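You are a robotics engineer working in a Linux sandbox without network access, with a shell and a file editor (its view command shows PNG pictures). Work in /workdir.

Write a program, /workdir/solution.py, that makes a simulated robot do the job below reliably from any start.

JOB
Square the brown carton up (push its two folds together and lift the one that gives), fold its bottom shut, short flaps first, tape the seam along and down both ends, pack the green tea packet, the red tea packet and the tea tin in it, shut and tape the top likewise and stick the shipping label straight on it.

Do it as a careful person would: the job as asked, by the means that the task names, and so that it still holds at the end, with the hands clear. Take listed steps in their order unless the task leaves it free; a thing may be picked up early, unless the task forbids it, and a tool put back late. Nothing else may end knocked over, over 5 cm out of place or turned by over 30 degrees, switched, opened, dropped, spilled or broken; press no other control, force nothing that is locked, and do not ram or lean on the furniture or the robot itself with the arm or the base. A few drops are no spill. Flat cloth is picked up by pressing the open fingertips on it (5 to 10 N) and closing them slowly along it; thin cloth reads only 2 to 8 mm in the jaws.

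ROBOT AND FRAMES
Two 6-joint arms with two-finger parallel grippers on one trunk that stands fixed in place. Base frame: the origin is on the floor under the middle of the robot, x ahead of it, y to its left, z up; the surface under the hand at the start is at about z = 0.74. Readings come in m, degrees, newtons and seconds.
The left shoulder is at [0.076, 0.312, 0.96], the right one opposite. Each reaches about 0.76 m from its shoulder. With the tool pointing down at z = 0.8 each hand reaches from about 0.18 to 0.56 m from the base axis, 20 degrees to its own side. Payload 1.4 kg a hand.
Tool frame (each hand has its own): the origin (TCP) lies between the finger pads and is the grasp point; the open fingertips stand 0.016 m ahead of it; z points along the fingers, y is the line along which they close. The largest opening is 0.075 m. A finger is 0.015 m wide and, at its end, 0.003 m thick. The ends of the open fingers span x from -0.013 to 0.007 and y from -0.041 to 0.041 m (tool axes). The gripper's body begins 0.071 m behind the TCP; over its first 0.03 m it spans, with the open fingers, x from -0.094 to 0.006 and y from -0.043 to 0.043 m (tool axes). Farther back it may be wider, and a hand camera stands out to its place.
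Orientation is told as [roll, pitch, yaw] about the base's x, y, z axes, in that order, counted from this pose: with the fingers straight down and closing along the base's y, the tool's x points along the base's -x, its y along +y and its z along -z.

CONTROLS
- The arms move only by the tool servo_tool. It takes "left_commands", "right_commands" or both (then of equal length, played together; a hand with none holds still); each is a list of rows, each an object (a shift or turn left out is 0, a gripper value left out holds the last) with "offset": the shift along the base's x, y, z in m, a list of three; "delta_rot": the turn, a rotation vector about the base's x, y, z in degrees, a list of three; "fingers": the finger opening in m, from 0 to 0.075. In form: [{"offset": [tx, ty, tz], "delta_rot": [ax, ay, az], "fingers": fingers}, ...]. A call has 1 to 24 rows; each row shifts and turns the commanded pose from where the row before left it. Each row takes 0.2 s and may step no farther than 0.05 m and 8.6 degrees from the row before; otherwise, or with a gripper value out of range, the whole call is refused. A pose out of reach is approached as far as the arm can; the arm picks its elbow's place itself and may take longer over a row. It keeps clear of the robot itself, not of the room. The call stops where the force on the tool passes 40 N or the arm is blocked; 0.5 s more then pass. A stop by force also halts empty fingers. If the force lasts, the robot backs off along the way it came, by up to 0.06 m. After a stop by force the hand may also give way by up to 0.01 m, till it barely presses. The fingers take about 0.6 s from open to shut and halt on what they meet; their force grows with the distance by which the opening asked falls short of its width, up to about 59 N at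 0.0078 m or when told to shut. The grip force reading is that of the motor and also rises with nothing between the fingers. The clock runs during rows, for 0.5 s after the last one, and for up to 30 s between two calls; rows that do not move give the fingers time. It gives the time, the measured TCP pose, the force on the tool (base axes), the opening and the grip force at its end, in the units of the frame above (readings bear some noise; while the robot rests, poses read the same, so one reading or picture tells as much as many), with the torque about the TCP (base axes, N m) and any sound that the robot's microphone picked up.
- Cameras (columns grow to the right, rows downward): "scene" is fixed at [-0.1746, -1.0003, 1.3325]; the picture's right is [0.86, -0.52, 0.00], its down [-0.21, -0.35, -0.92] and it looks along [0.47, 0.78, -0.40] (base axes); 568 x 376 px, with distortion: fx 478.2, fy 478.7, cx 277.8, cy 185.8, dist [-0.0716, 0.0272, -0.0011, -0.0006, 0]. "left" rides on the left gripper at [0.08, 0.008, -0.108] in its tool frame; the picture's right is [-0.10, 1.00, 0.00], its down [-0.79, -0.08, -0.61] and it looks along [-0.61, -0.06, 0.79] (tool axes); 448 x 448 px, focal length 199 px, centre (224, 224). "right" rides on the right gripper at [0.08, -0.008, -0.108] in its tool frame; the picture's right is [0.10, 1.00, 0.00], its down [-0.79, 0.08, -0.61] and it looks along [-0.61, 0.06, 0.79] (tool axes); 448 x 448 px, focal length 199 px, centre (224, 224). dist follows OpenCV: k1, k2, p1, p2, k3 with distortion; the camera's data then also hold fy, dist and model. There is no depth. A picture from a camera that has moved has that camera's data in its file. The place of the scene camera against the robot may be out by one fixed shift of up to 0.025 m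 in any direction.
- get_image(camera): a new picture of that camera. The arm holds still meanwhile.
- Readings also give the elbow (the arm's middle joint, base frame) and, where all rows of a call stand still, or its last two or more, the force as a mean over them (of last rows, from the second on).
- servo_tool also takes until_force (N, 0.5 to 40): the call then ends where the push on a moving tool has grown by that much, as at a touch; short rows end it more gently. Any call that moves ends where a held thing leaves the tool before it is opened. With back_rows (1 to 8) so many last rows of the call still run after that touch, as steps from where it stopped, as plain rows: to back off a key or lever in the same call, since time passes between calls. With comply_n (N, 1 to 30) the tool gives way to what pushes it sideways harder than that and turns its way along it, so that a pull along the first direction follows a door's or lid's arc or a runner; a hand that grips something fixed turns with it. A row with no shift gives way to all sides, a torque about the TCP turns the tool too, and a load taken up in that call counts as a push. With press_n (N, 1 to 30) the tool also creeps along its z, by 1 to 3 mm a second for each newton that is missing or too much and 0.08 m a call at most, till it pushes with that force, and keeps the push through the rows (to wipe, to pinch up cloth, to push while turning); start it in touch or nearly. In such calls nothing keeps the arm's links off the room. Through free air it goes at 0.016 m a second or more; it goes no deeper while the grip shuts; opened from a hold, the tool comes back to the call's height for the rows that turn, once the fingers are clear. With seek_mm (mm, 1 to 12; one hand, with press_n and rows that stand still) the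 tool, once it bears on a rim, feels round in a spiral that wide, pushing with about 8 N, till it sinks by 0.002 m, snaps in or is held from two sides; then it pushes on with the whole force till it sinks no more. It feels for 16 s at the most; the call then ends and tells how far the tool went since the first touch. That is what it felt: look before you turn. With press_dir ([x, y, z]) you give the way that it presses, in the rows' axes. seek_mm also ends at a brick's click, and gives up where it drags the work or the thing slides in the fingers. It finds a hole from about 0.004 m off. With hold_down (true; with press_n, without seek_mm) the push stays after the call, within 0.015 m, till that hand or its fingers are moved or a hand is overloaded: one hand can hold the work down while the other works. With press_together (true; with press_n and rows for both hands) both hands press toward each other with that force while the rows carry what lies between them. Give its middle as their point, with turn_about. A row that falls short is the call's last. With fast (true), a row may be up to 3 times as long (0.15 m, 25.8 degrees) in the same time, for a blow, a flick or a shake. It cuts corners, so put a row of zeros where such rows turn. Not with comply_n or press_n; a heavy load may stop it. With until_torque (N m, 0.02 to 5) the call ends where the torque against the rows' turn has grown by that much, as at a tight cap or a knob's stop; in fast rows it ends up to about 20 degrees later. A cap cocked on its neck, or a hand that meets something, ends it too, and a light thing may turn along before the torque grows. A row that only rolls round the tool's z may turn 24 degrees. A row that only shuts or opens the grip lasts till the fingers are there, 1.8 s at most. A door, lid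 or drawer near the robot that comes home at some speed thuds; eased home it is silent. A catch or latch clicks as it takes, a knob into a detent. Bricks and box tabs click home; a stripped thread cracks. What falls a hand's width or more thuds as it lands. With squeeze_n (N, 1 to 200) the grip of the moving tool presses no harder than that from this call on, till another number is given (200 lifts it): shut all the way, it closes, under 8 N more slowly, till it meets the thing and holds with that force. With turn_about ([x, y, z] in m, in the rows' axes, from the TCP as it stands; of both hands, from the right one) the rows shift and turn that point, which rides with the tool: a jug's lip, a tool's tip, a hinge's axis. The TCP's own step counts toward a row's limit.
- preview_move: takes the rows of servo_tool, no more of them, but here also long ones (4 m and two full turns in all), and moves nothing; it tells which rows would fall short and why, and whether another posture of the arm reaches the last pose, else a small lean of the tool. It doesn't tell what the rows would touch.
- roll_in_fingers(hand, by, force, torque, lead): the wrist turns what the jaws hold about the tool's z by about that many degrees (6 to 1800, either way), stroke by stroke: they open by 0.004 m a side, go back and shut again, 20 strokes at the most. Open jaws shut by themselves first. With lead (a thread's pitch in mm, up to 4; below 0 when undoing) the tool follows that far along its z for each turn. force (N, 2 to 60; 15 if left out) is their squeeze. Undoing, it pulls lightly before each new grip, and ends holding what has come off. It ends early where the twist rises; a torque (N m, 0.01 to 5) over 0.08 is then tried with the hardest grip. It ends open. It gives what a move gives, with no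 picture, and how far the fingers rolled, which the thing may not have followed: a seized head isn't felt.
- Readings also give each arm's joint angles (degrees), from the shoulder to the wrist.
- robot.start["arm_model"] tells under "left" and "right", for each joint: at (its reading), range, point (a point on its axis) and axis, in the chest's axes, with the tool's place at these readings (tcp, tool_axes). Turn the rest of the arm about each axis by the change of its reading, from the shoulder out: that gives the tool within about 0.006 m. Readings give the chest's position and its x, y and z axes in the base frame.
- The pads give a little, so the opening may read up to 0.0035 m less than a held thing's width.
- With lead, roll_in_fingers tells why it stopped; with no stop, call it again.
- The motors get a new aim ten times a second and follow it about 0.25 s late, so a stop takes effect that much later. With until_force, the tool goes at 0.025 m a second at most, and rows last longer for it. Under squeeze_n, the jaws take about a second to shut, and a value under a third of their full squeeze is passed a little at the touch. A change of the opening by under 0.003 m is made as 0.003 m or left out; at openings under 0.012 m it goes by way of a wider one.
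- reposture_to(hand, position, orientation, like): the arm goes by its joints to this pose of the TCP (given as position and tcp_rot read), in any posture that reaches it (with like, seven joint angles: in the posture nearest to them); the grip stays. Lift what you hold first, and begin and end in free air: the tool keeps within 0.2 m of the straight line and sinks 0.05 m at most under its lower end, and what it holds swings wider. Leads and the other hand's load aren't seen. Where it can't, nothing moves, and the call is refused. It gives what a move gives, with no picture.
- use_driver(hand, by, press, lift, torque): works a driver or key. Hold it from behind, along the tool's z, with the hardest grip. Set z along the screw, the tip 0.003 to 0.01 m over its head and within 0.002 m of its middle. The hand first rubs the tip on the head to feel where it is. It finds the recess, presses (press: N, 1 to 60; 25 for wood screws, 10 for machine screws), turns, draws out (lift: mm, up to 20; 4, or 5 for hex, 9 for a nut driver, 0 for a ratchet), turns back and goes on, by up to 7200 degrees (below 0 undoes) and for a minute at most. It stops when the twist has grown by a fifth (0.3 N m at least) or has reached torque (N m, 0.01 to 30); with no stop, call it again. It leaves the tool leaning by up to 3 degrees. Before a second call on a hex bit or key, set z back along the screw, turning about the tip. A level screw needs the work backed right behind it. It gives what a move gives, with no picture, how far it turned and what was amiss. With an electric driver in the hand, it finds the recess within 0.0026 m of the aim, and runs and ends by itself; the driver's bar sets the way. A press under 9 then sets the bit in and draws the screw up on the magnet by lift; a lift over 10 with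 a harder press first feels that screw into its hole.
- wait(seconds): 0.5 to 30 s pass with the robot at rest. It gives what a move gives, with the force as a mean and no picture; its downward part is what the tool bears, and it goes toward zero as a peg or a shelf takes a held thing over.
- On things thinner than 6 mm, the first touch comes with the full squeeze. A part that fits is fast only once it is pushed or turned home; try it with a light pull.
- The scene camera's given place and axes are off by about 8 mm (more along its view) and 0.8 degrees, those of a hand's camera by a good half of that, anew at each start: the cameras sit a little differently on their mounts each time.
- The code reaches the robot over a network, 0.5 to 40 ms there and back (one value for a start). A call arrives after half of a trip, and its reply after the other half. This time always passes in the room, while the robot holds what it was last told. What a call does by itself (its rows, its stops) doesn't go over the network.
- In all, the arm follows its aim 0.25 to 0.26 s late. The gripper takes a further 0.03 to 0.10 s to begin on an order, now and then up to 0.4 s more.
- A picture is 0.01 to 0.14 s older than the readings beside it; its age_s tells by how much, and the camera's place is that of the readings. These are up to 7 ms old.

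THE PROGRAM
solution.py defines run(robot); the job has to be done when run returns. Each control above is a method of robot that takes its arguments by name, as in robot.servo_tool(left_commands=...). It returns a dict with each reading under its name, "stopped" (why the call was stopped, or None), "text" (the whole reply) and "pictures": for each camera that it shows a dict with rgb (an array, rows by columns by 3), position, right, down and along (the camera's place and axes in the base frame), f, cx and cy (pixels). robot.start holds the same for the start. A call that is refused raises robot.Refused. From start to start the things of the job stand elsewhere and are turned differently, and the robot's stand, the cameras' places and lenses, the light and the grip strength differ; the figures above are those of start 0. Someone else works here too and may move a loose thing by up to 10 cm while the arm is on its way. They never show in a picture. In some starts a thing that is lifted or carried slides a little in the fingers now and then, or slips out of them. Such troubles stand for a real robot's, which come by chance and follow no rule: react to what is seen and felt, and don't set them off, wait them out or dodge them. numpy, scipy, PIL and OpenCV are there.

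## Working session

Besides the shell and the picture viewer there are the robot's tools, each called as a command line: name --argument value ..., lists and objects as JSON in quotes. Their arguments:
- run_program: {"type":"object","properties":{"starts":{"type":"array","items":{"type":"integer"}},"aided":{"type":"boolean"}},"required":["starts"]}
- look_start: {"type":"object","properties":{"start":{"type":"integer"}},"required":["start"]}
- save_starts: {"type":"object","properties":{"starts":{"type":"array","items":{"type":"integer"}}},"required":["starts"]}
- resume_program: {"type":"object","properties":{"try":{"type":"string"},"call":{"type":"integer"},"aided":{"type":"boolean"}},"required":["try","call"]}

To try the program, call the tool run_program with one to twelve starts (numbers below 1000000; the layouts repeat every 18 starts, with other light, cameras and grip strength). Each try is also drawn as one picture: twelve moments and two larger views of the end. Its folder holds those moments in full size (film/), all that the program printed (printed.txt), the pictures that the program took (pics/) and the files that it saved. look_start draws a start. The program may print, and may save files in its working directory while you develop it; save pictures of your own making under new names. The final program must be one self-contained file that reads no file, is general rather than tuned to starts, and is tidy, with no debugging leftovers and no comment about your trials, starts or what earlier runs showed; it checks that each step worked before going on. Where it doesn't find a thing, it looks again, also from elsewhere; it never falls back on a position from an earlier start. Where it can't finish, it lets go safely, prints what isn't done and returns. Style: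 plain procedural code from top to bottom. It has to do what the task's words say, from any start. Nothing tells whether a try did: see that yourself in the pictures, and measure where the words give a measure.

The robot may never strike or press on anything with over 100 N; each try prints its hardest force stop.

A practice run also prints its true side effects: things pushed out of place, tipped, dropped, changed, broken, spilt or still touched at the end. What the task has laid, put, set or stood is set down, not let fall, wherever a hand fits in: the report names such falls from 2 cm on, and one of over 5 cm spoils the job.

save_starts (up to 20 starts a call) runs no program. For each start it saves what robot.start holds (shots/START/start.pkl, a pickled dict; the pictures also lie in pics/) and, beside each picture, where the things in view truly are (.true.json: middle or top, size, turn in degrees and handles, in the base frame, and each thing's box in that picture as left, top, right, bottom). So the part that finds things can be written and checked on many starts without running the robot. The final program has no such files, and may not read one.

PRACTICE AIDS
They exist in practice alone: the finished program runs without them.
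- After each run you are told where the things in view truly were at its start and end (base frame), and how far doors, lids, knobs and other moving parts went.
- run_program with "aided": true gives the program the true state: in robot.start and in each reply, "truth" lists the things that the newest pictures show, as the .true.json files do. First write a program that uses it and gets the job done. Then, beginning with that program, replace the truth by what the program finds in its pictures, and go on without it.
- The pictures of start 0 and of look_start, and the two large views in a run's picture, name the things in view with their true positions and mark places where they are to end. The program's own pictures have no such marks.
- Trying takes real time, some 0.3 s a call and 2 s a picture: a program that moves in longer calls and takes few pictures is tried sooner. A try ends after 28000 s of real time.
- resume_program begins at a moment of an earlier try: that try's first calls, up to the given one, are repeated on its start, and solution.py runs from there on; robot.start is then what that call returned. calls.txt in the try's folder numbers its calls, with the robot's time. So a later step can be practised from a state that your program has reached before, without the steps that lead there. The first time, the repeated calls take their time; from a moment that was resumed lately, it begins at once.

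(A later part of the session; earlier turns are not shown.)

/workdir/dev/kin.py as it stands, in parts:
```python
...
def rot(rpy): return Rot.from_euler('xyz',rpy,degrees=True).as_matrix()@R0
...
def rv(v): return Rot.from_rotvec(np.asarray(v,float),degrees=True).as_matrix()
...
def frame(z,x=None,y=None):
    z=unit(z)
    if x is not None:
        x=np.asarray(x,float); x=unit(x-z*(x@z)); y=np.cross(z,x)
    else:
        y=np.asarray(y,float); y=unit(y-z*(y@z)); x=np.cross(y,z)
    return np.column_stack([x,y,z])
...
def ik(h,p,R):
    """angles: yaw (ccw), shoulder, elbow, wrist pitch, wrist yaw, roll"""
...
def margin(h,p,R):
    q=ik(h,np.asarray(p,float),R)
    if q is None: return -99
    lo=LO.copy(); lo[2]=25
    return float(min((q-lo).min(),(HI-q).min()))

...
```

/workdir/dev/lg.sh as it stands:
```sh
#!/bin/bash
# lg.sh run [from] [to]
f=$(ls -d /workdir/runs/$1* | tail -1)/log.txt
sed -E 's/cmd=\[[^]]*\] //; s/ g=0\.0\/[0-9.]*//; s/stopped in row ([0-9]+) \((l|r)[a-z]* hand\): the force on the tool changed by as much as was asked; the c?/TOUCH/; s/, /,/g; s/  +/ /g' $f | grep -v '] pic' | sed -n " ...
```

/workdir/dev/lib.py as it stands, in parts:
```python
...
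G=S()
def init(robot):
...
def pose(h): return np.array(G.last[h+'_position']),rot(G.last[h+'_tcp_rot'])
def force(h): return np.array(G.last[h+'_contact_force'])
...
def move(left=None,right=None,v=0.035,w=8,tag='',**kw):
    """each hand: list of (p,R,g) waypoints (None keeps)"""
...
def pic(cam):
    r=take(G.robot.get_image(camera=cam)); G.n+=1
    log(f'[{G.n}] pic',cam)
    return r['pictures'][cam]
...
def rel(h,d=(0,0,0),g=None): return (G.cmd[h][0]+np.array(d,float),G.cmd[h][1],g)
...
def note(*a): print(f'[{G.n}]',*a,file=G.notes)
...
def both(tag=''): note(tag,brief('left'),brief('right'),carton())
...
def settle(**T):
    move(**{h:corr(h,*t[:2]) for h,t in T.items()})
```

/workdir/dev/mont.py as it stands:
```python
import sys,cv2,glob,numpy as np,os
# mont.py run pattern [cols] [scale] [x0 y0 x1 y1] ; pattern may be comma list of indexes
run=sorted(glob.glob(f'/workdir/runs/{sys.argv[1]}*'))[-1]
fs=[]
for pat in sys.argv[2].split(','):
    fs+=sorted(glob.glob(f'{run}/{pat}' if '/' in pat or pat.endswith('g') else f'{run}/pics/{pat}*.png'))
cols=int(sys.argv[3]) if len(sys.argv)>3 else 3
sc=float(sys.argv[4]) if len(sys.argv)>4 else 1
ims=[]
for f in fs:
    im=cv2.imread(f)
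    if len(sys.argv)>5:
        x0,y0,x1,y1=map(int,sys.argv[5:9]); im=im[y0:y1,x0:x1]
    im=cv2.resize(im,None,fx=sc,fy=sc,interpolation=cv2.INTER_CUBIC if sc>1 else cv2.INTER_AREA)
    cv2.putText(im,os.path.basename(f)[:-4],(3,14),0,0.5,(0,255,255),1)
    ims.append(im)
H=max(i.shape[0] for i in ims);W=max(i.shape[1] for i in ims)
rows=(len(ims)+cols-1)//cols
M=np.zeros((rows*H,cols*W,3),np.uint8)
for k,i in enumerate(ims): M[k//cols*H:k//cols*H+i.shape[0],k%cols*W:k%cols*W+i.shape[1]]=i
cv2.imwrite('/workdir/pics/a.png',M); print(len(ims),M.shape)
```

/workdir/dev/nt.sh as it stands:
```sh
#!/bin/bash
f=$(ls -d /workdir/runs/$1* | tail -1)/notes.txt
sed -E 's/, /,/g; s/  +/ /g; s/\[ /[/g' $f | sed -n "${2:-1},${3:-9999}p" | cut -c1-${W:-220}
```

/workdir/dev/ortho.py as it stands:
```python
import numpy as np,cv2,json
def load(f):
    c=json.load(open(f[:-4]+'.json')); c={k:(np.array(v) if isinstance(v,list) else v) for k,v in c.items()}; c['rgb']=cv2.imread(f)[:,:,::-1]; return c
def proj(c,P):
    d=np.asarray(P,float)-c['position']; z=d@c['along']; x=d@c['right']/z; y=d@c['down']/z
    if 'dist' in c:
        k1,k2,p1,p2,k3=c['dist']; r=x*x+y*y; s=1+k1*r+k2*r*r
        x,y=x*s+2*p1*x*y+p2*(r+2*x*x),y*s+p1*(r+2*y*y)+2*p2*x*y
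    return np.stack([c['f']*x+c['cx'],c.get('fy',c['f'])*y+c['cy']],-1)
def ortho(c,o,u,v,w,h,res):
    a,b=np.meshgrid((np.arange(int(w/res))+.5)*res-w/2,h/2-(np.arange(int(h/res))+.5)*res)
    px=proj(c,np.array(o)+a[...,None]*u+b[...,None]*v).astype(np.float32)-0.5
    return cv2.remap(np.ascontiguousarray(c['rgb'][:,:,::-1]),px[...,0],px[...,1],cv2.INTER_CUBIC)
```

View /workdir/pics/a.png

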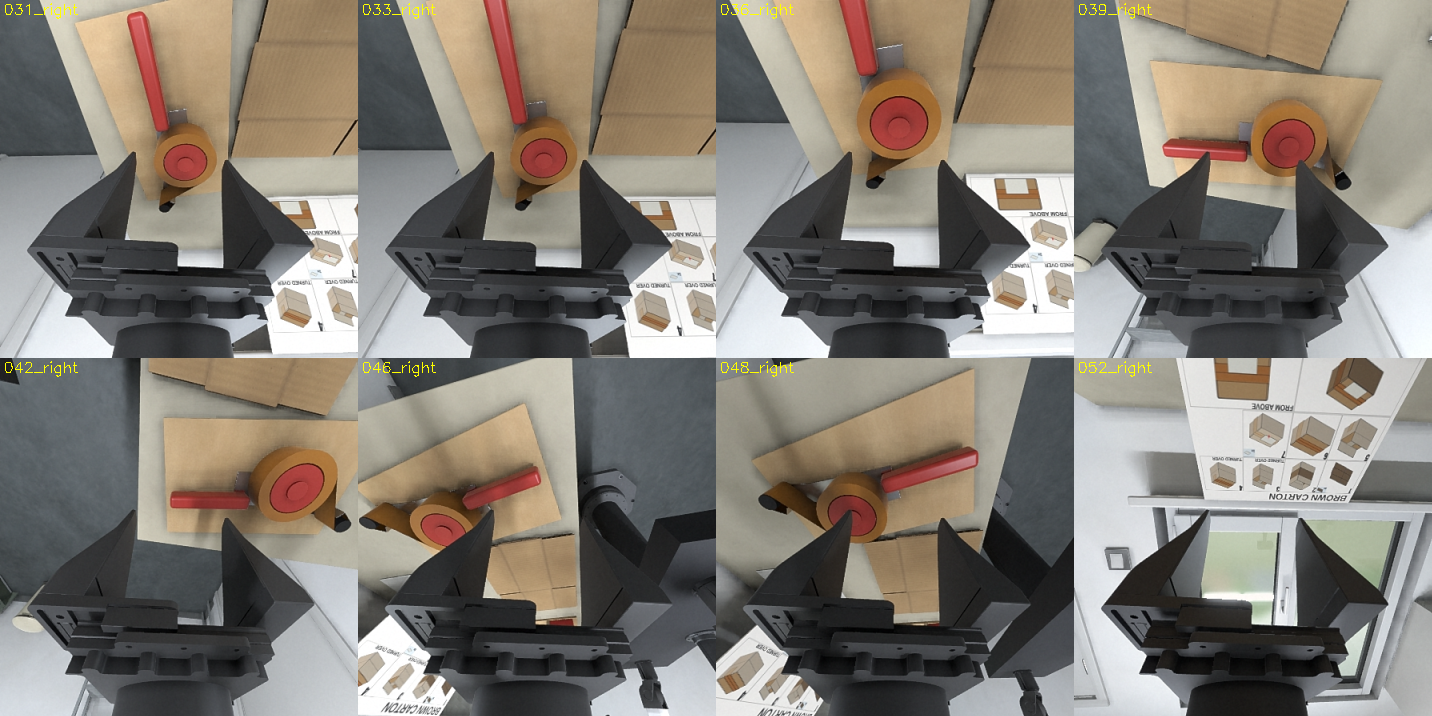

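```bash
cd /workdir; cat >> dev/lib.py <<'E'
def look(h,P,d,x=None,dist=0.16):
    """tool pose whose camera sees P in its free view, looking along d"""
    R=frame(d,x=x); return (np.asarray(P,float)-R@np.array([0.045,0,dist-0.108]),R)
E
cat > solution.py <<'E'
import sys; sys.path.insert(0,'/workdir/dev')
from lib import *
def run(robot):
    init(robot)
    yaw=11; ux=rv([0,0,yaw])@[1,0,0]
    H=np.array([0.409,-0.537,0.775])+0.02*ux
    R=rot([0,-30,yaw])
    move(right=(H+[0,0,0.1],R,0.06)); pic('right')
    move(right=(H,R)); settle(right=(H,R)); pic('right')
    move(right=(None,None,0.0)); move(right=(None,None,0.0)); both('shut')
    pic('right')
    move(right=rel('right',[0,0,0.08]),v=0.02); robot.wait(seconds=1); move(right=(None,None)); both('lift'); pic('right'); pic('scene')
    Rg=rv([0,0,yaw]); Tg=R.T@Rg   # gun axes in tool
    roller=np.array([0.22,-0.02,0])
    def hold(P,Rgun): return (np.array(P)-Rgun@roller,Rgun@Tg.T)
    P=np.array([0.46,0.0,0.92])
    move(right=hold([0.55,-0.2,0.92],rv([0,0,45])))
    for Rgun in (rv([0,0,60]),rv([0,0,60])@rv([45,0,0]),rv([0,0,60])@rv([90,0,0]),rv([0,0,60])@rv([-45,0,0]),rv([0,0,60])@rv([-90,0,0])):
        t=hold(P,Rgun); note(margin('right',*t))
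        if margin('right',*t)<0: continue
        l=look('left',P,[0.4,-0.5,-0.7],x=[-1,0,0],dist=0.17); note(margin('left',*l))
        move(right=t,left=l); pic('left'); pic('scene')
    pic('right')
E
```

```text
(no output)
```

run_program --starts '[0]' --aided true

```text
start 0: the program ran to its end; ended at 20 s after 24 calls; force stops 0; side effects: order gun is still touched; picture: runs/012_start0/film.png
truly, at the start (base frame, m): brown carton middle [0.43, -0.141, 0.742], turned -91.0 degrees; tea packet middle [0.379, 0.246, 0.768], turned -91.0 degrees; brown carton inside top [0.385, -0.141, 0.818], turned -91.0 degrees; tea packet middle [0.376, 0.084, 0.768], turned -91.0 degrees; tea tin middle [0.378, 0.165, 0.768], turned -91.0 degrees; shipping label middle [0.548, 0.162, 0.823], turned -91.0 degrees; brown carton left bottom flap middle [0.345, -0.11, 0.748], turned to 0.0 degrees (shut 90.0, open 0.0); brown carton front bottom flap middle [0.341, -0.14, 0.742], turned to 0.0 degrees (shut 90.0, open 0.0); brown carton left wall middle [0.43, -0.111, 0.748], turned to 2.0 degrees (shut 90.0, open 0.0); brown carton back bottom flap middle [0.339, -0.29, 0.751], turned to 0.0 degrees (shut 90.0, open 0.0); brown carton left top flap middle [0.515, -0.112, 0.748], turned to 0.0 degrees (shut 90.0, open 0.0); brown carton back wall middle [0.427, -0.291, 0.751], turned to 178.0 degrees (shut 90.0, open 0.0); brown carton right bottom flap middle [0.342, -0.32, 0.744], turned to -0.0 degrees (shut 90.0, open 0.0); brown carton front top flap middle [0.519, -0.143, 0.742], turned to 0.0 degrees (shut 90.0, open 0.0); brown carton right wall middle [0.427, -0.321, 0.744], turned to 2.0 degrees (shut 90.0, open 0.0); brown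 carton back top flap middle [0.516, -0.292, 0.751], turned to 0.0 degrees (shut 90.0, open 0.0)
truly, at the end (base frame, m): brown carton middle [0.43, -0.141, 0.742], turned -91.0 degrees; tea packet middle [0.379, 0.246, 0.768], turned -91.0 degrees; brown carton inside top [0.385, -0.141, 0.818], turned -91.0 degrees; tea packet middle [0.376, 0.084, 0.768], turned -91.0 degrees; tea tin middle [0.378, 0.165, 0.768], turned -91.0 degrees; shipping label middle [0.548, 0.162, 0.823], turned -91.0 degrees; red tape gun middle [0.342, -0.13, 0.868], turned 59.0 degrees; brown carton front bottom flap middle [0.341, -0.14, 0.742], turned to 0.0 degrees (shut 90.0, open 0.0); brown carton left bottom flap middle [0.345, -0.11, 0.748], turned to 0.0 degrees (shut 90.0, open 0.0); brown carton back bottom flap middle [0.339, -0.29, 0.751], turned to 0.0 degrees (shut 90.0, open 0.0); brown carton right bottom flap middle [0.342, -0.32, 0.744], turned to -0.0 degrees (shut 90.0, open 0.0); brown carton left wall middle [0.43, -0.111, 0.748], turned to 2.0 degrees (shut 90.0, open 0.0); brown carton back wall middle [0.427, -0.291, 0.751], turned to 178.0 degrees (shut 90.0, open 0.0); brown carton right wall middle [0.427, -0.321, 0.744], turned to 2.0 degrees (shut 90.0, open 0.0); brown carton front top flap middle [0.519, -0.143, 0.742], turned to 0.0 degrees (shut 90.0, open 0.0); label feeder middle [0.574, 0.162, 0.785], turned -91.0 degrees
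truly, parts that move: brown carton left bottom flap turns from 90 (shut) to 0 (open) degrees: 0 at the start, 0 to 0 on the way, 0 at the end; brown carton front bottom flap turns from 90 (shut) to 0 (open) degrees: 0 at the start, 0 to 0 on the way, 0 at the end; brown carton left wall turns from 90 (shut) to 0 (open) degrees: 2 at the start, 2 to 2 on the way, 2 at the end; brown carton back bottom flap turns from 90 (shut) to 0 (open) degrees: 0 at the start, 0 to 0 on the way, 0 at the end; brown carton left top flap turns from 90 (shut) to 0 (open) degrees: 0 at the start, 0 to 0 on the way, 0 at the end; brown carton back wall turns from 90 (shut) to 0 (open) degrees: 178 at the start, 178 to 178 on the way, 178 at the end; brown carton right bottom flap turns from 90 (shut) to 0 (open) degrees: -0 at the start, -0 to -0 on the way, -0 at the end; brown carton front top flap turns from 90 (shut) to 0 (open) degrees: 0 at the start, 0 to 0 on the way, 0 at the end
```

```bash
cd /workdir; dev/nt.sh 012; dev/lg.sh 012 | cut -c1-170; python3 dev/mont.py 012 '0??_left,0??_right' 4 0.8
```

```text
[7] shut l tip=[0.2458 0.4745 1.0047] r=[0 0 1] F=[1 0 0] r tip=[0.4405 -0.534 0.7613] r=[-2 -31 12] F=[1 -1 4] C=[[0.43,-0.141,0.742],-91.0,0]
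[10] lift l tip=[0.2457 0.4745 1.0046] r=[0 0 1] F=[-1 1 0] r tip=[0.4321 -0.5323 0.8319] r=[0 -29 11] F=[0 0 -6] C=[[0.43,-0.141,0.742],-91.0,0]
[13] 49.1659891107752
[13] 56.822557580128745
[16] 7.15082134665235
[16] 56.822557580128745
[19] -49.60891974212123
[19] 20.295942662311376
[19] 56.822557580128745
[22] -38.14117398572225
[1] t=3.1 r p=[0.426,-0.5322,0.8737] r=[0.0,-29.1,9.7] F=[-3.1,2.6,0.9] g=0.0599/0.1 C=[[0.43,-0.141,0.742],-91.0,0]
[3] t=4.3 r p=[0.4226,-0.5307,0.7767] r=[1.1,-28.8,10.0] F=[-0.4,0.3,1.5] g=0.0599/0.0 C=[[0.43,-0.141,0.742],-91.0,0]
[4] t=5.0 r p=[0.4309,-0.5351,0.7752] r=[-0.7,-30.3,11.1] F=[-1.4,0.8,0.7] g=0.0599/0.2 C=[[0.43,-0.141,0.742],-91.0,0]
[6] t=6.1 r p=[0.4324,-0.5353,0.7751] r=[-1.5,-30.6,12.0] F=[0.8,-0.8,3.3] g=0.0218/58.9 C=[[0.43,-0.141,0.742],-91.0,0]
[7] t=6.8 r p=[0.4324,-0.5353,0.7751] r=[-1.5,-30.7,12.0] F=[0.9,-1.3,3.5] g=0.0218/59.5 C=[[0.43,-0.141,0.742],-91.0,0]
[9] t=8.2 r p=[0.4274,-0.5355,0.8464] r=[-1.1,-29.1,11.3] F=[1.0,-0.3,-6.2] g=0.0218/58.7 C=[[0.43,-0.141,0.742],-91.0,0]
[10] t=10.4 r p=[0.4246,-0.5337,0.8459] r=[-0.4,-28.6,11.0] F=[-0.4,-0.3,-6.4] g=0.0218/59.2 C=[[0.43,-0.141,0.742],-91.0,0]
[13] t=12.4 r p=[0.373,-0.3474,0.9162] r=[-0.2,-27.4,43.9] F=[3.6,-2.0,-3.5] g=0.0218/59.1 C=[[0.43,-0.141,0.742],-91.0,0]
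[14] t=15.7 l p=[0.4702,0.0467,0.9818] r=[-37.1,-19.5,13.5] F=[-4.1,1.3,-1.2] g=0.0751/0.1 
[14] t=15.7 r p=[0.3256,-0.1872,0.9163] r=[0.8,-27.3,59.7] F=[1.6,-0.3,-3.5] g=0.0218/58.9 lw=2.0 C=[[0.43,-0.141,0.742],-91.0,0]
[17] t=17.4 l p=[0.4731,0.0449,0.9832] r=[-37.6,-19.8,14.2] F=[-3.2,1.4,-0.8] g=0.0751/0.1 
[17] t=17.4 r p=[0.344,-0.1942,0.9216] r=[43.9,-19.4,40.1] F=[-4.8,0.7,-5.1] g=0.0218/59.0 lw=2.0 C=[[0.43,-0.141,0.742],-91.0,0]
[20] t=20.4 l p=[0.4733,0.0448,0.9833] r=[-37.7,-19.9,14.2] F=[-2.6,1.7,-0.4] g=0.0751/0.1 
[20] t=20.4 r p=[0.3208,-0.1908,0.8886] r=[-43.5,-17.1,81.8] F=[-0.3,-0.5,-2.1] g=0.0218/59.4 lw=2.0 C=[[0.43,-0.141,0.742],-91.0,0]
10 (1074, 1432, 3)
```

View /workdir/pics/a.png

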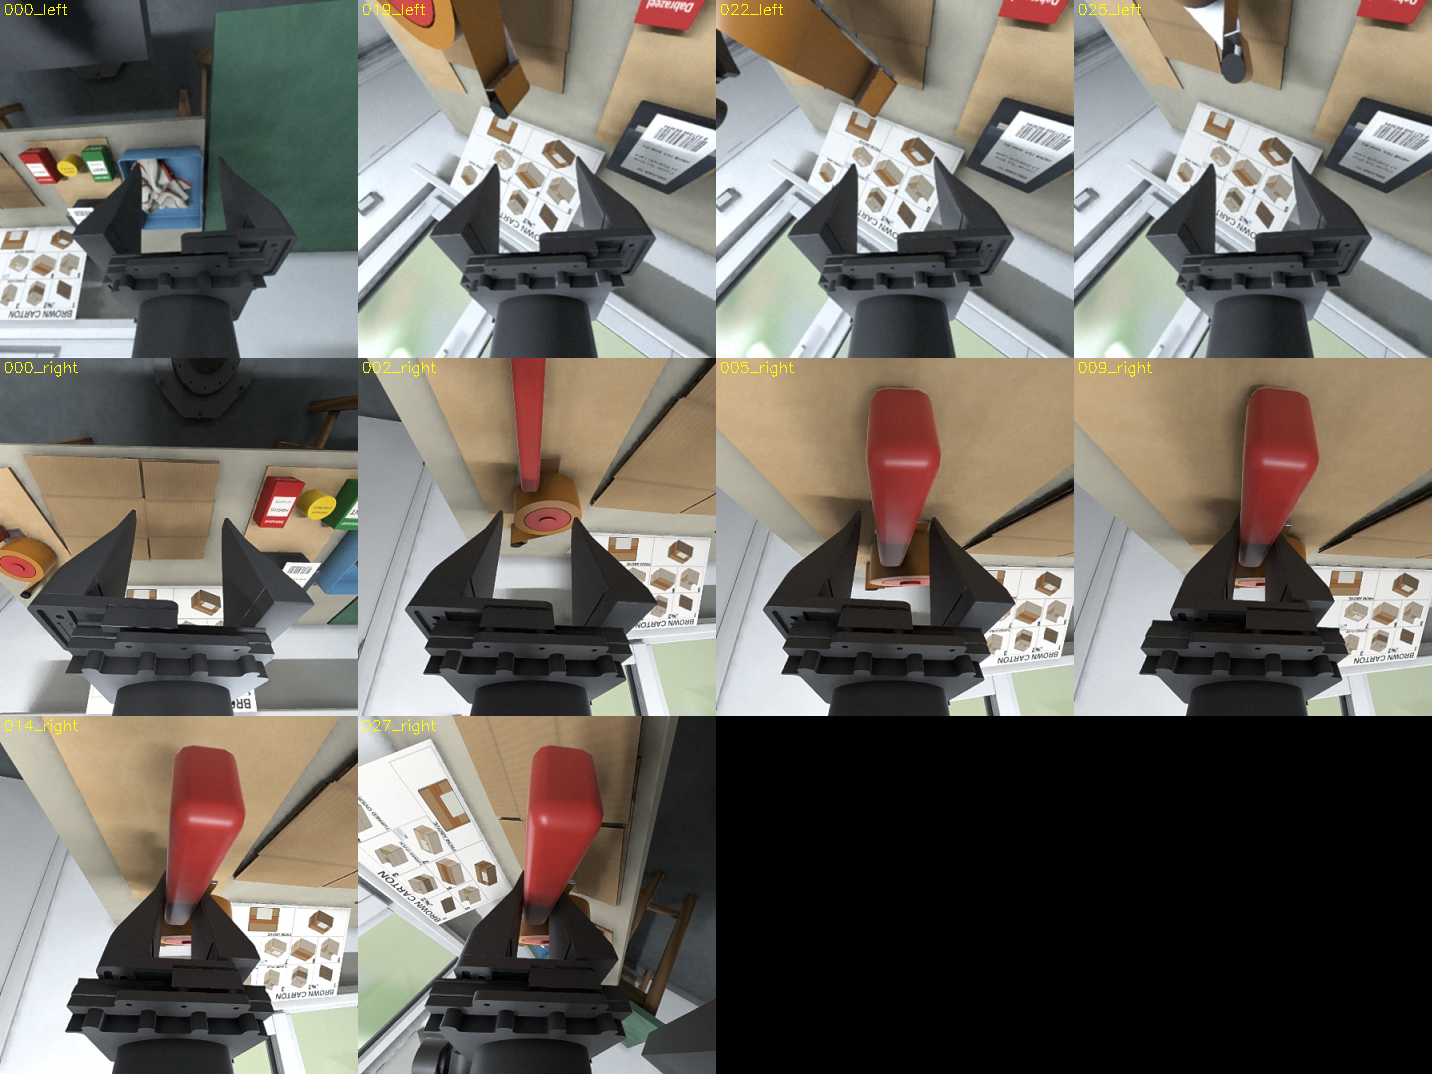

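```bash
cd /workdir; python3 dev/mont.py 012 '019_left,022_left,025_left' 3 2.0 0 0 250 170; cp pics/a.png pics/b.png;  python3 dev/mont.py 012 '0[012]?_scene' 3 1.0 100 60 568 376
```

```text
3 (340, 1500, 3)
5 (632, 1404, 3)
```

View /workdir/pics/b.png

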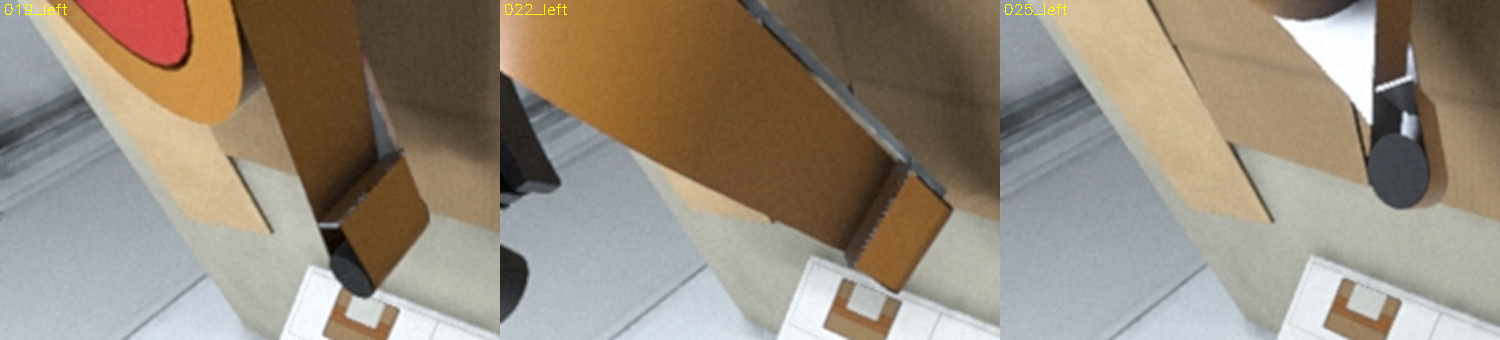

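View /workdir/pics/a.png

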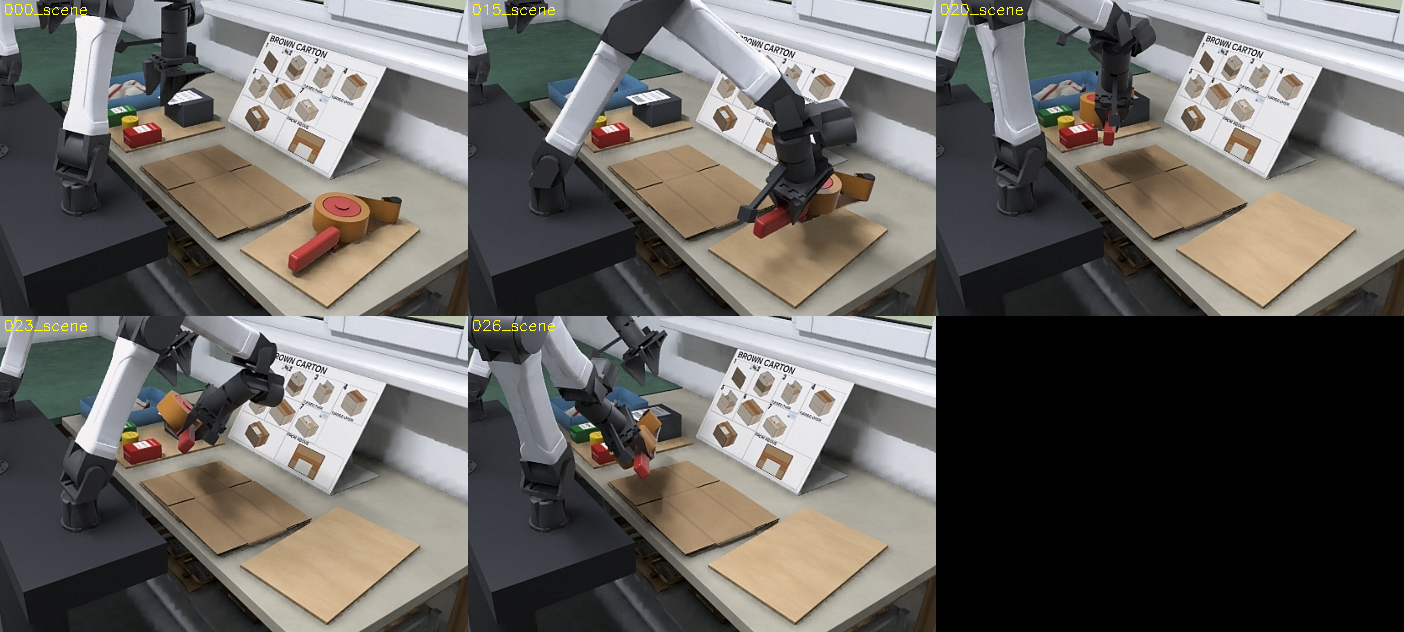

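```bash
cd /workdir; cat > dev/s1.py <<'E'
from kin import *
import itertools
def gunR(psi,al):
    # travel direction psi (deg), handle raised by al
    t=rv([0,0,psi])@[1,0,0]; Z=np.array([0,0,1.]); a=np.radians(al)
    x=-t*np.cos(a)-Z*np.sin(a); y=-t*np.sin(a)+Z*np.cos(a)
    return np.column_stack([x,y,np.cross(x,y)]),t
roller=np.array([0.215,-0.02,0])
def tool(P,Rg,th):
    T=rot([0,-th,0]); return P-Rg@roller,Rg@T
for th in (0,15,30,45):
  for cx,cy in ((0.40,-0.15),(0.45,-0.15),(0.45,-0.05),(0.5,-0.15),(0.40,-0.25)):
    out=[]
    for psi in range(60,271,15):
        ms=[]
        for al in (20,35,50):
            m=99
            Rg,t=gunR(psi,al)
            for top in (0.85,0.92):
                for s,dz in ((-0.125,-0.04),(-0.125,0.015),(0,0.015),(0.125,0.015),(0.125,-0.05)):
                    m=min(m,margin('right',*tool(np.array([cx,cy,top+dz])+s*t,Rg,th)))
            ms.append(m)
        out.append('/'.join(f'{m:.0f}' if m>0 else '-' for m in ms))
    print(th,cx,cy,' '.join(f'{p}:{o}' for p,o in zip(range(60,271,15),out) if o!='-/-/-'))
E
cd dev; python3 s1.py
```

```text
0 0.4 -0.15 
0 0.45 -0.15 
0 0.45 -0.05 
0 0.5 -0.15 
0 0.4 -0.25 
15 0.4 -0.15 
15 0.45 -0.15 180:-/3/9
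15 0.45 -0.05 195:3/7/9
15 0.5 -0.15 180:-/6/10
15 0.4 -0.25 
30 0.4 -0.15 180:-/-/4
30 0.45 -0.15 180:-/-/11
30 0.45 -0.05 195:-/-/18
30 0.5 -0.15 180:-/-/16
30 0.4 -0.25 
45 0.4 -0.15 180:-/-/5
45 0.45 -0.15 180:-/-/13
45 0.45 -0.05 195:-/-/17
45 0.5 -0.15 180:-/-/16
45 0.4 -0.25 
```

```bash
cd /workdir/dev; cat > s2.py <<'E'
from kin import *
np.set_printoptions(precision=0,suppress=True)
exec(open('s1.py').read().split('for th')[0])
for th in (0,30):
  for cx,cy in ((0.45,-0.15),):
    for psi in (90,120,150,180,210):
        for al in (20,35):
            Rg,t=gunR(psi,al)
            print(th,psi,al,*[ik('right',*tool(np.array([cx,cy,top+dz])+s*t,Rg,th)) for top in (0.85,) for s,dz in ((-0.125,-0.04),(0,0.015),(0.125,-0.05))],ik('right',*tool(np.array([cx,cy,0.935]),Rg,th)))
E
python3 s2.py
```

```text
0 90 20 [  39.   47.  147. -104.   51.  110.] [ 54.  39. 127. -76.  36. 110.] [ 62.  64.  93. -66.  28. 110.] [ 54.  25. 126. -61.  36. 110.]
0 90 35 [ 34.  35. 153. -98.  56. 125.] [ 51.  29. 132. -71.  39. 125.] [ 61.  54. 102. -66.  29. 125.] [ 51.  16. 129. -54.  39. 125.]
0 120 20 [  22.   48.  155. -113.   98.  110.] [ 50.  29. 156. -94.  70. 110.] [ 71.  50. 137. -97.  49. 110.] [ 50.   6. 154. -70.  70. 110.]
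0 120 35 [  16.   35.  157. -102.  104.  125.] [ 44.  15. 157. -83.  76. 125.] [ 67.  40. 143. -93.  53. 125.] [ 44.  -5. 152. -57.  76. 125.]
0 150 20 [   4.   47.  148. -105.  146.  110.] [  26.   28.  172. -109.  124.  110.] [  66.   70.  170. -150.   84.  110.] [ 26. -10. 169. -69. 124. 110.]
0 150 35 [  1.  37. 145. -92. 149. 125.] [ 20.   9. 168. -87. 130. 125.] [  57.   52.  176. -138.   93.  125.] [ 20. -18. 161. -54. 130. 125.]
0 180 20 [ -3.  66.  84. 120. 177. -70.] [ -4.  40. 125. 105. 176. -70.] [ -8.  51. 152.  67. 172. -70.] [ -4.  27. 124. 119. 176. -70.]
0 180 35 [ -2.  64.  76. 130. 178. -55.] [ -4.  36. 118. 116. 176. -55.] [ -7.  39. 149.  82. 173. -55.] [ -4.  25. 115. 130. 176. -55.]
0 210 20 [ -1.  88.  35. 147. 149. -70.] [-12.  55.  92. 124. 138. -70.] [-30.  56. 114. 100. 120. -70.] [-12.  45.  91. 134. 138. -70.]
0 210 35 None [ -9.  53.  85. 133. 141. -55.] [-25.  50. 112. 108. 125. -55.] [ -9.  45.  81. 144. 141. -55.]
30 90 20 [ 50.  32. 131. -34.  15. 146.] [  60.   45.   83.   44.   10. -171.] None [  60.   40.   75.   57.   10. -171.]
30 90 35 [ 45.  17. 135. -20.  25. 160.] [  57.   30.   94.   33.   18. -173.] [  65.   75.   26.   79.   17. -148.] [  57.   26.   84.   47.   18. -173.]
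30 120 20 [ 41.  31. 157. -86.  51. 115.] [ 65.  17. 144. -50.  28. 126.] [ 80.  39. 120. -27.  15. 148.] [ 65.   3. 139. -30.  28. 126.]
30 120 35 [ 33.   8. 157. -57.  63. 130.] [ 59.   0. 143. -26.  39. 143.] [ 77.  25. 125. -16.  24. 163.] [ 59.  -9. 133.  -7.  39. 143.]
30 150 20 [ 17.  33. 165. -97. 105. 105.] [ 51.  -4. 178. -73.  71. 111.] [ 92.  34. 171. -95.  31. 124.] [ 51. -36. 168. -31.  71. 111.]
30 150 35 [ 10.   8. 158. -58. 113. 114.] [ 39. -30. 167. -30.  86. 122.] [ 82.  -6. 174. -54.  45. 138.] [ 39. -40. 153.  -6.  86. 122.]
30 180 20 [ -3.  29. 151. -68. 153.  88.] [ -6. -16. 176. -46. 156.  85.] [-30. -15. 187.  18. 170.   7.] [ -6. -40. 164. -10. 156.  85.]
30 180 35 [ -3.  16. 138. -25. 152.  86.] [ -5. -24. 157.  -2. 154.  84.] [-14. -68. 179.  37. 160.  66.] [ -5. -31. 143.  18. 154.  84.]
30 210 20 [ -8.  52.  89.  82. 167. -26.] [-23.  36. 111. 100. 154. -52.] [-48.  43. 125.  89. 130. -64.] [-23.  27. 107. 114. 154. -52.]
30 210 35 [ -5.  47.  81.  81. 161.   2.] [-18.  29. 102. 101. 152. -24.] [-40.  30. 124.  93. 133. -42.] [-18.  23.  93. 115. 152. -24.]
```

```bash
cd /workdir; python3 -c "
import json,glob
for s in range(18):
    D={}
    for f in sorted(glob.glob(f'shots/{s}/pics/*.true.json')):
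        for t in json.load(open(f))['things']: D.setdefault(t['name'],t)
    g=lambda k:(D[k]['centre'][:2],D[k].get('yaw')) if k in D else None
    print(s,g('brown carton'),'tin',g('tea tin'),'lab',g('shipping label'),'gun',g('red tape gun'),D.get('red tape gun',{}).get('handles'),[k for k in D if not any(w in k for w in('carton','tea','label','gun'))])
"; python3 - <<'E'
import cv2,numpy as np,sys
sys.path.insert(0,'/workdir/dev')
from ortho import *
ims=[]
for s in range(18):
    c=load(f'/workdir/shots/{s}/pics/000_scene.png')
    im=ortho(c,[0.5,-0.12,0.742],np.array([0,-1.,0]),np.array([1.,0,0]),1.2,0.7,0.0033)
    for x in (0.2,0.3,0.4,0.5,0.6,0.7): r=int((0.85-x)/0.0033); im[r,::4]=(255,255,0)
    for y in (0.4,0.2,0,-0.2,-0.4,-0.6): r=int((0.48-y)/0.0033); im[::4,r]=(255,255,0)
    cv2.putText(im,str(s),(3,15),0,0.6,(0,255,255),2); ims.append(im)
ims+= [ims[0]*0]*2
cv2.imwrite('/workdir/pics/a.png',np.vstack([np.hstack(ims[i:i+4]) for i in range(0,20,4)]))
E
```

```text
0 ([0.43, -0.141], -91.0) tin ([0.378, 0.165], -91.0) lab ([0.548, 0.162], -91.0) gun None None []
1 ([0.429, -0.195], -76.0) tin ([0.346, 0.065], -90.0) lab ([0.516, 0.065], -90.0) gun None None ['parts board', 'washing tub']
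2 ([0.4, -0.09], -75.0) tin ([0.346, 0.165], -90.0) lab ([0.516, 0.165], -90.0) gun None None ['parts board']
3 ([0.398, -0.2], -82.0) tin ([0.346, 0.065], -90.0) lab ([0.516, 0.065], -90.0) gun None None ['parts board']
4 None tin ([0.472, -0.04], -87.0) lab ([0.642, -0.032], -87.0) gun None None ['parts board']
5 None tin ([0.38, 0.151], -90.0) lab ([0.55, 0.151], -90.0) gun None None ['parts board']
6 ([0.396, -0.252], -99.0) tin ([0.334, 0.011], -89.0) lab ([0.504, 0.015], -89.0) gun None None ['washing tub']
7 ([0.418, -0.145], -108.0) tin ([0.29, 0.116], -90.0) lab ([0.46, 0.116], -90.0) gun None None ['parts board']
8 None tin ([0.396, 0.165], -90.0) lab ([0.566, 0.165], -90.0) gun None None ['parts board']
9 None tin ([0.617, 0.036], 82.0) lab ([0.449, 0.06], 82.0) gun None None []
10 None tin ([0.328, 0.111], -93.0) lab ([0.497, 0.101], -93.0) gun None None ['parts board']
11 None tin ([0.43, 0.111], -88.0) lab ([0.6, 0.116], -88.0) gun None None ['washing tub']
12 None tin ([0.325, 0.06], -86.0) lab ([0.495, 0.07], -86.0) gun None None ['parts board']
13 ([0.376, -0.195], -90.0) tin ([0.296, 0.065], -90.0) lab ([0.466, 0.065], -90.0) gun None None ['parts board']
14 None tin ([0.441, 0.101], -92.0) lab ([0.611, 0.095], -92.0) gun None None []
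15 ([0.422, -0.164], -79.0) tin ([0.323, 0.117], -91.0) lab ([0.493, 0.115], -91.0) gun None None ['parts board', 'washing tub']
16 ([0.395, -0.126], -86.0) tin ([0.332, 0.164], -87.0) lab ([0.502, 0.174], -87.0) gun None None ['parts board', 'washing tub']
17 ([0.445, -0.109], -101.0) tin ([0.33, 0.165], -95.0) lab ([0.499, 0.149], -95.0) gun None None ['parts board', 'washing tub']
```

View /workdir/pics/a.png

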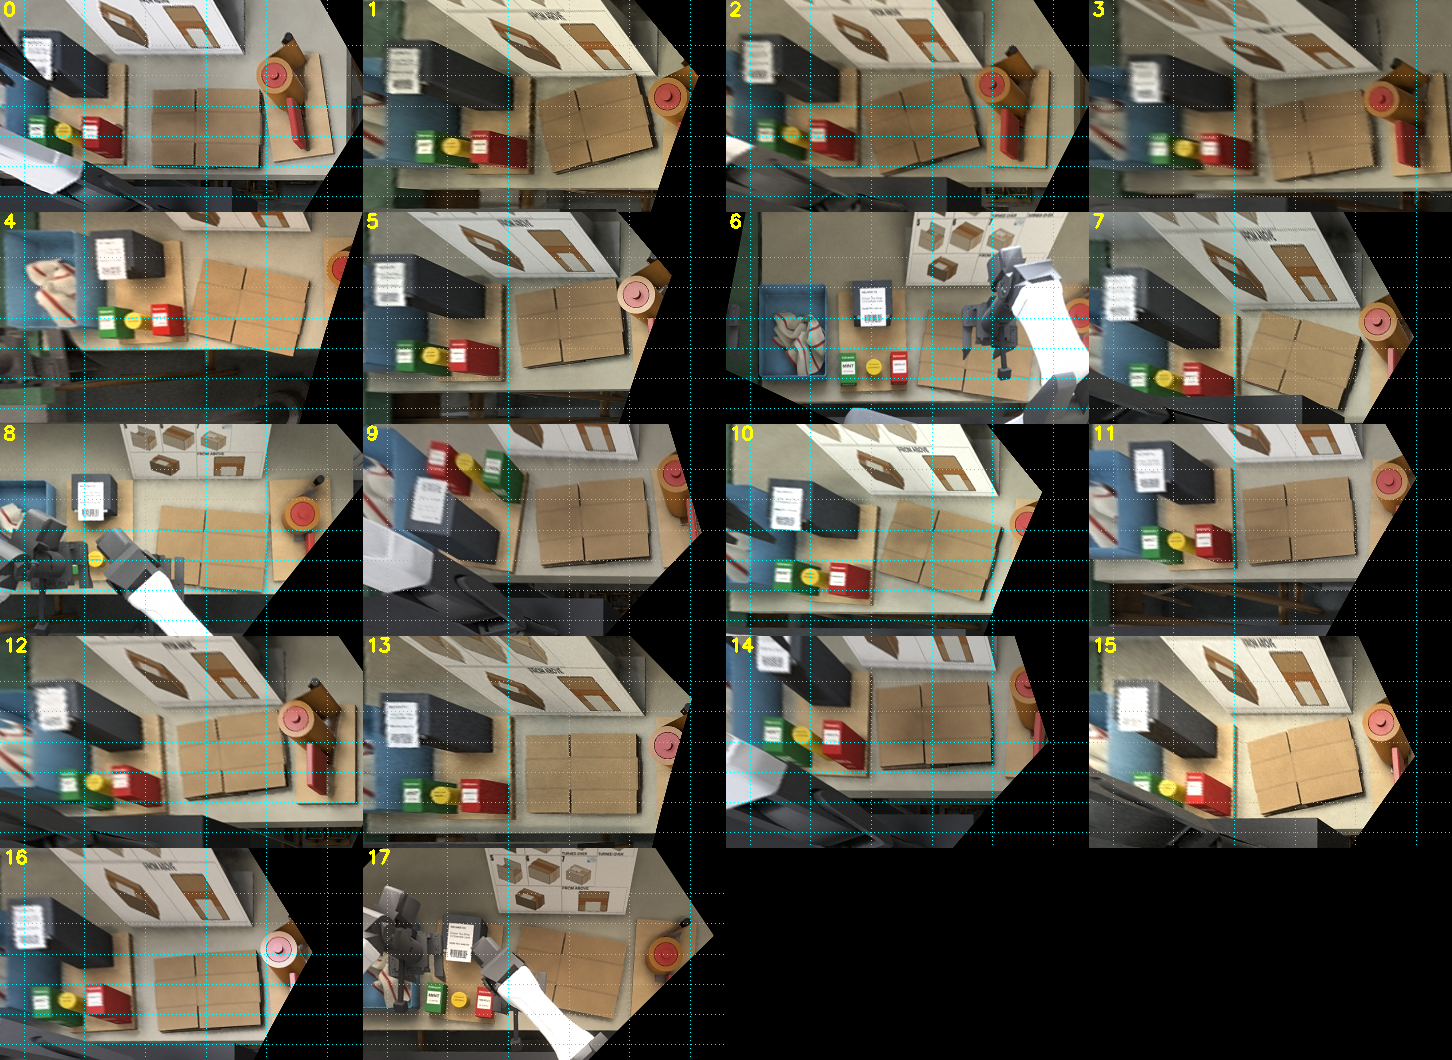

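```bash
cd /workdir/dev; cat > s3.py <<'E'
from kin import *
exec(open('s1.py').read().split('for th')[0])
def tool2(P,Rg,th,rev,L):
    T=rot([0,-th,0]) if not rev else rv([0,th*-1.,0])@rot([0,0,180])
    return P-Rg@np.array([L,-0.02,0]),Rg@T
def best(h,cx,cy,psi,th,rev,L):
    m=99
    for top in (0.85,0.92):
        for s,dz,als in ((-0.125,-0.035,(30,40,50,60)),(-0.125,0.015,(25,35,50,65)),(0,0.015,(20,35,50,65)),(0.125,0.015,(25,35)),(0.125,-0.04,(35,)),(0.135,-0.04,(48,))):
            b=-99
            for al in als:
                Rg,t=gunR(psi,al)
                b=max(b,margin(h,*tool2(np.array([cx,cy,top+dz])+s*t,Rg,th,rev,L)))
                if b>m: break
            m=min(m,b)
            if m<0: return m
    return m
for rev in (0,1):
  for th in ((-15,0,15,30,45,60) if not rev else (-45,-30,-15,0,15)):
    for cx,cy in ((0.42,-0.1),(0.47,-0.1),(0.47,-0.19),(0.5,-0.28)):
      o=[(psi,round(best('right',cx,cy,psi,th,rev,0.215))) for psi in range(0,360,10)]
      o=[f'{a}:{b}' for a,b in o if b>2]
      if o: print(rev,th,cx,cy,' '.join(o))
E
python3 s3.py
```

```text
0 30 0.47 -0.1 190:7
0 45 0.42 -0.1 190:5
0 45 0.5 -0.28 170:5
0 60 0.47 -0.1 200:7
0 60 0.5 -0.28 170:8
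1 0 0.42 -0.1 90:18 100:23 110:21 120:21 130:14 140:7
1 0 0.47 -0.1 90:13 100:29 110:30 120:23 130:15 140:7
1 0 0.47 -0.19 80:21 90:24 100:24 110:20 120:12 130:5
1 0 0.5 -0.28 70:24 80:27 90:27 100:19 110:11 120:4
1 15 0.42 -0.1 100:7 110:19 120:24 130:29 140:34 150:19 160:5
1 15 0.47 -0.1 110:24 120:30 130:36 140:34 150:19 160:4
1 15 0.47 -0.19 90:17 100:22 110:27 120:33 130:30 140:14
1 15 0.5 -0.28 80:19 90:24 100:30 110:36 120:28 130:12
```

```bash
cd /workdir/dev; cat > s4.py <<'E'
exec(open('s3.py').read().split('for rev')[0])
np.set_printoptions(precision=0,suppress=True)
for th in (22,30,40):
    for cx,cy in ((0.38,-0.1),(0.42,-0.1),(0.42,-0.19),(0.47,-0.19),(0.48,-0.28)):
      o=[(psi,round(best('right',cx,cy,psi,th,1,0.215))) for psi in range(0,360,10)]
      o=[f'{a}:{b}' for a,b in o if b>2]
      if o: print(th,cx,cy,' '.join(o))
for p in ((0.43,-0.535),(0.34,-0.6),(0.38,-0.5),(0.53,-0.69)):
    for th in (0,15,30,40):
        print(p,th,*[ik('right',np.array([*p,0.777]),rv([0,0,y])@rv([0,-th,0])@rot([0,0,180])) for y in (0,20,40,60)])
E
python3 s4.py
```

```text
22 0.38 -0.1 110:13 120:16 130:20 140:23 150:27 160:15 170:3
22 0.42 -0.1 110:16 120:20 130:25 140:29 150:26 160:11
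22 0.42 -0.19 100:15 110:18 120:21 130:25 140:21 150:8
22 0.47 -0.19 100:18 110:23 120:28 130:33 140:20 150:6
22 0.48 -0.28 90:19 100:24 110:29 120:32 130:17 140:3
30 0.38 -0.1 120:16 130:18 140:21 150:24 160:24 170:12 180:5
30 0.42 -0.1 120:18 130:22 140:25 150:30 160:19 170:7
30 0.42 -0.19 110:17 120:19 130:22 140:25 150:17 160:7 170:5
30 0.47 -0.19 110:20 120:24 130:29 140:29 150:14 160:3
30 0.48 -0.28 90:6 100:21 110:25 120:29 130:25 140:11
40 0.38 -0.1 130:4 140:21 150:22 160:24 170:24 180:15
40 0.42 -0.1 130:21 140:23 150:26 160:29 170:17 180:8
40 0.42 -0.19 120:16 130:21 140:23 150:24 160:19 170:14
40 0.47 -0.19 120:23 130:25 140:29 150:25 160:12 170:5
40 0.48 -0.28 100:10 110:23 120:26 130:29 140:21 150:10 160:6
(0.43, -0.535) 0 [-36.  41.  97.  42.  90. 144.] [-37.  43.  93.  44.  90. 123.] [-38.  46.  88.  46.  90. 102.] [-38.  49.  82.  49.  90.  82.]
(0.43, -0.535) 15 [-40.  36. 113.  20.  99. 141.] [-42.  40. 104.  29. 103. 118.] [-44.  46.  92.  40. 105.  97.] [-43.  53.  78.  52. 105.  76.]
(0.43, -0.535) 30 [-43.  35. 124.  -2. 110. 141.] [-47.  41. 111.  15. 117. 116.] [-48.  49.  93.  36. 120.  92.] [-48.  60.  71.  58. 118.  70.]
(0.43, -0.535) 40 [-46.  38. 130. -19. 117. 142.] [-50.  43. 114.   6. 127. 115.] [-51.  53.  92.  35. 130.  89.] [-50.  67.  65.  65. 127.  65.]
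(0.34, -0.6) 0 [-52.  37. 103.  39.  90. 128.] [-53.  40.  99.  41.  90. 107.] [-53.  43.  94.  43.  90.  87.] [-53.  45.  89.  46.  90.  67.]
(0.34, -0.6) 15 [-57.  34. 115.  23. 103. 124.] [-59.  40. 104.  33. 105. 102.] [-59.  46.  92.  44. 105.  81.] [-58.  53.  79.  55. 103.  62.]
(0.34, -0.6) 30 [-62.  35. 123.   7. 116. 121.] [-64.  43. 107.  27. 120.  97.] [-64.  52.  88.  48. 119.  74.] [-62.  63.  67.  67. 115.  55.]
(0.34, -0.6) 40 [-65.  38. 126.  -4. 126. 121.] [-67.  46. 107.  24. 130.  94.] [-66.  58.  83.  52. 128.  69.] [-64.  72.  56.  78. 122.  49.]
(0.38, -0.5) 0 [-36.  31. 116.  34.  90. 144.] [-38.  32. 112.  35.  90. 122.] [-39.  35. 108.  37.  90. 101.] [-39.  37. 104.  39.  90.  81.]
(0.38, -0.5) 15 [-40.  26. 129.  13. 100. 141.] [-44.  31. 121.  21. 103. 117.] [-45.  36. 111.  32. 105.  95.] [-45.  42. 100.  42. 104.  75.]
(0.38, -0.5) 30 [-45.  28. 140. -10. 111. 139.] [-50.  33. 127.   8. 118. 113.] [-51.  40. 112.  29. 120.  89.] [-50.  49.  94.  48. 118.  68.]
(0.38, -0.5) 40 [-48.  32. 145. -27. 119. 140.] [-53.  37. 130.  -0. 128. 112.] [-54.  45. 110.  28. 130.  85.] [-52.  55.  89.  53. 127.  62.]
(0.53, -0.69) 0 None None None None
(0.53, -0.69) 15 [-45.  82.  20.  67. 101. 136.] None None None
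(0.53, -0.69) 30 [-48.  67.  59.  33. 112. 136.] None None None
(0.53, -0.69) 40 [-50.  65.  70.  17. 119. 138.] [-52.  88.  21.  57. 128. 113.] None None
```

```bash
cd /workdir; cat >> dev/lib.py <<'E'
TH=22
TG=rv([0,-TH,0])@rot([0,0,180])     # tool axes in gun frame
ROLLER=np.array([0.216,-0.04,0.0])
def gunR(psi,al):
    t=rv([0,0,psi])@[1,0,0]; Z=np.array([0,0,1.]); a=np.radians(al)
    x=-t*np.cos(a)-Z*np.sin(a); y=-t*np.sin(a)+Z*np.cos(a)
    return np.column_stack([x,y,np.cross(x,y)])
def gun(P,psi,al):
    Rg=gunR(psi,al); return (np.array(P,float)-Rg@ROLLER,Rg@TG)
def rollerpos():
    p,R=pose('right'); return p+R@TG.T@ROLLER
def gunstate():
    Rg=pose('right')[1]@TG.T; T=G.truth.get('red tape gun',{})
    return f"roller={rollerpos().round(4)} al={np.degrees(np.arctan2(-Rg[2,0],Rg[2,1])):.1f} lean={np.degrees(np.arcsin(Rg[2,2])):.1f} F={force('right')} g={G.last['right_finger_gap']} T={T.get('centre')},{T.get('yaw')},{T.get('tilt')}"
E
cat > solution.py <<'E'
import sys; sys.path.insert(0,'/workdir/dev')
from lib import *
def run(robot):
    init(robot)
    yaw=11; ux=rv([0,0,yaw])@[1,0,0]
    H=np.array([0.409,-0.537,0.775])+0.025*ux
    R=rv([0,0,30])@TG
    move(right=[(H+[0,0,0.13],rot([0,-10,-60])),(H+[0,0,0.13],R,0.075)]); pic('right'); pic('scene')
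    move(right=(H,R)); settle(right=(H,R)); pic('right')
    move(right=(None,None,0.0)); move(right=(None,None,0.0)); note(gunstate())
    pic('right')
    move(right=rel('right',[0,0,0.12]),v=0.02); note(gunstate()); pic('right'); pic('scene')
    P=np.array([0.47,-0.30,0.80]); t=rv([0,0,120])@[1,0,0]
    path=[(np.array([0.40,-0.48,0.98]),rv([0,0,70])@R),gun(P+[0,0,0.08],120,60),gun(P,120,35)]
    for x in path: note(ik('right',*x).round())
    move(right=path); note(gunstate()); pic('right'); pic('scene')
    print(G.truth.get('red tape gun'))
E
```

```text
(no output)
```

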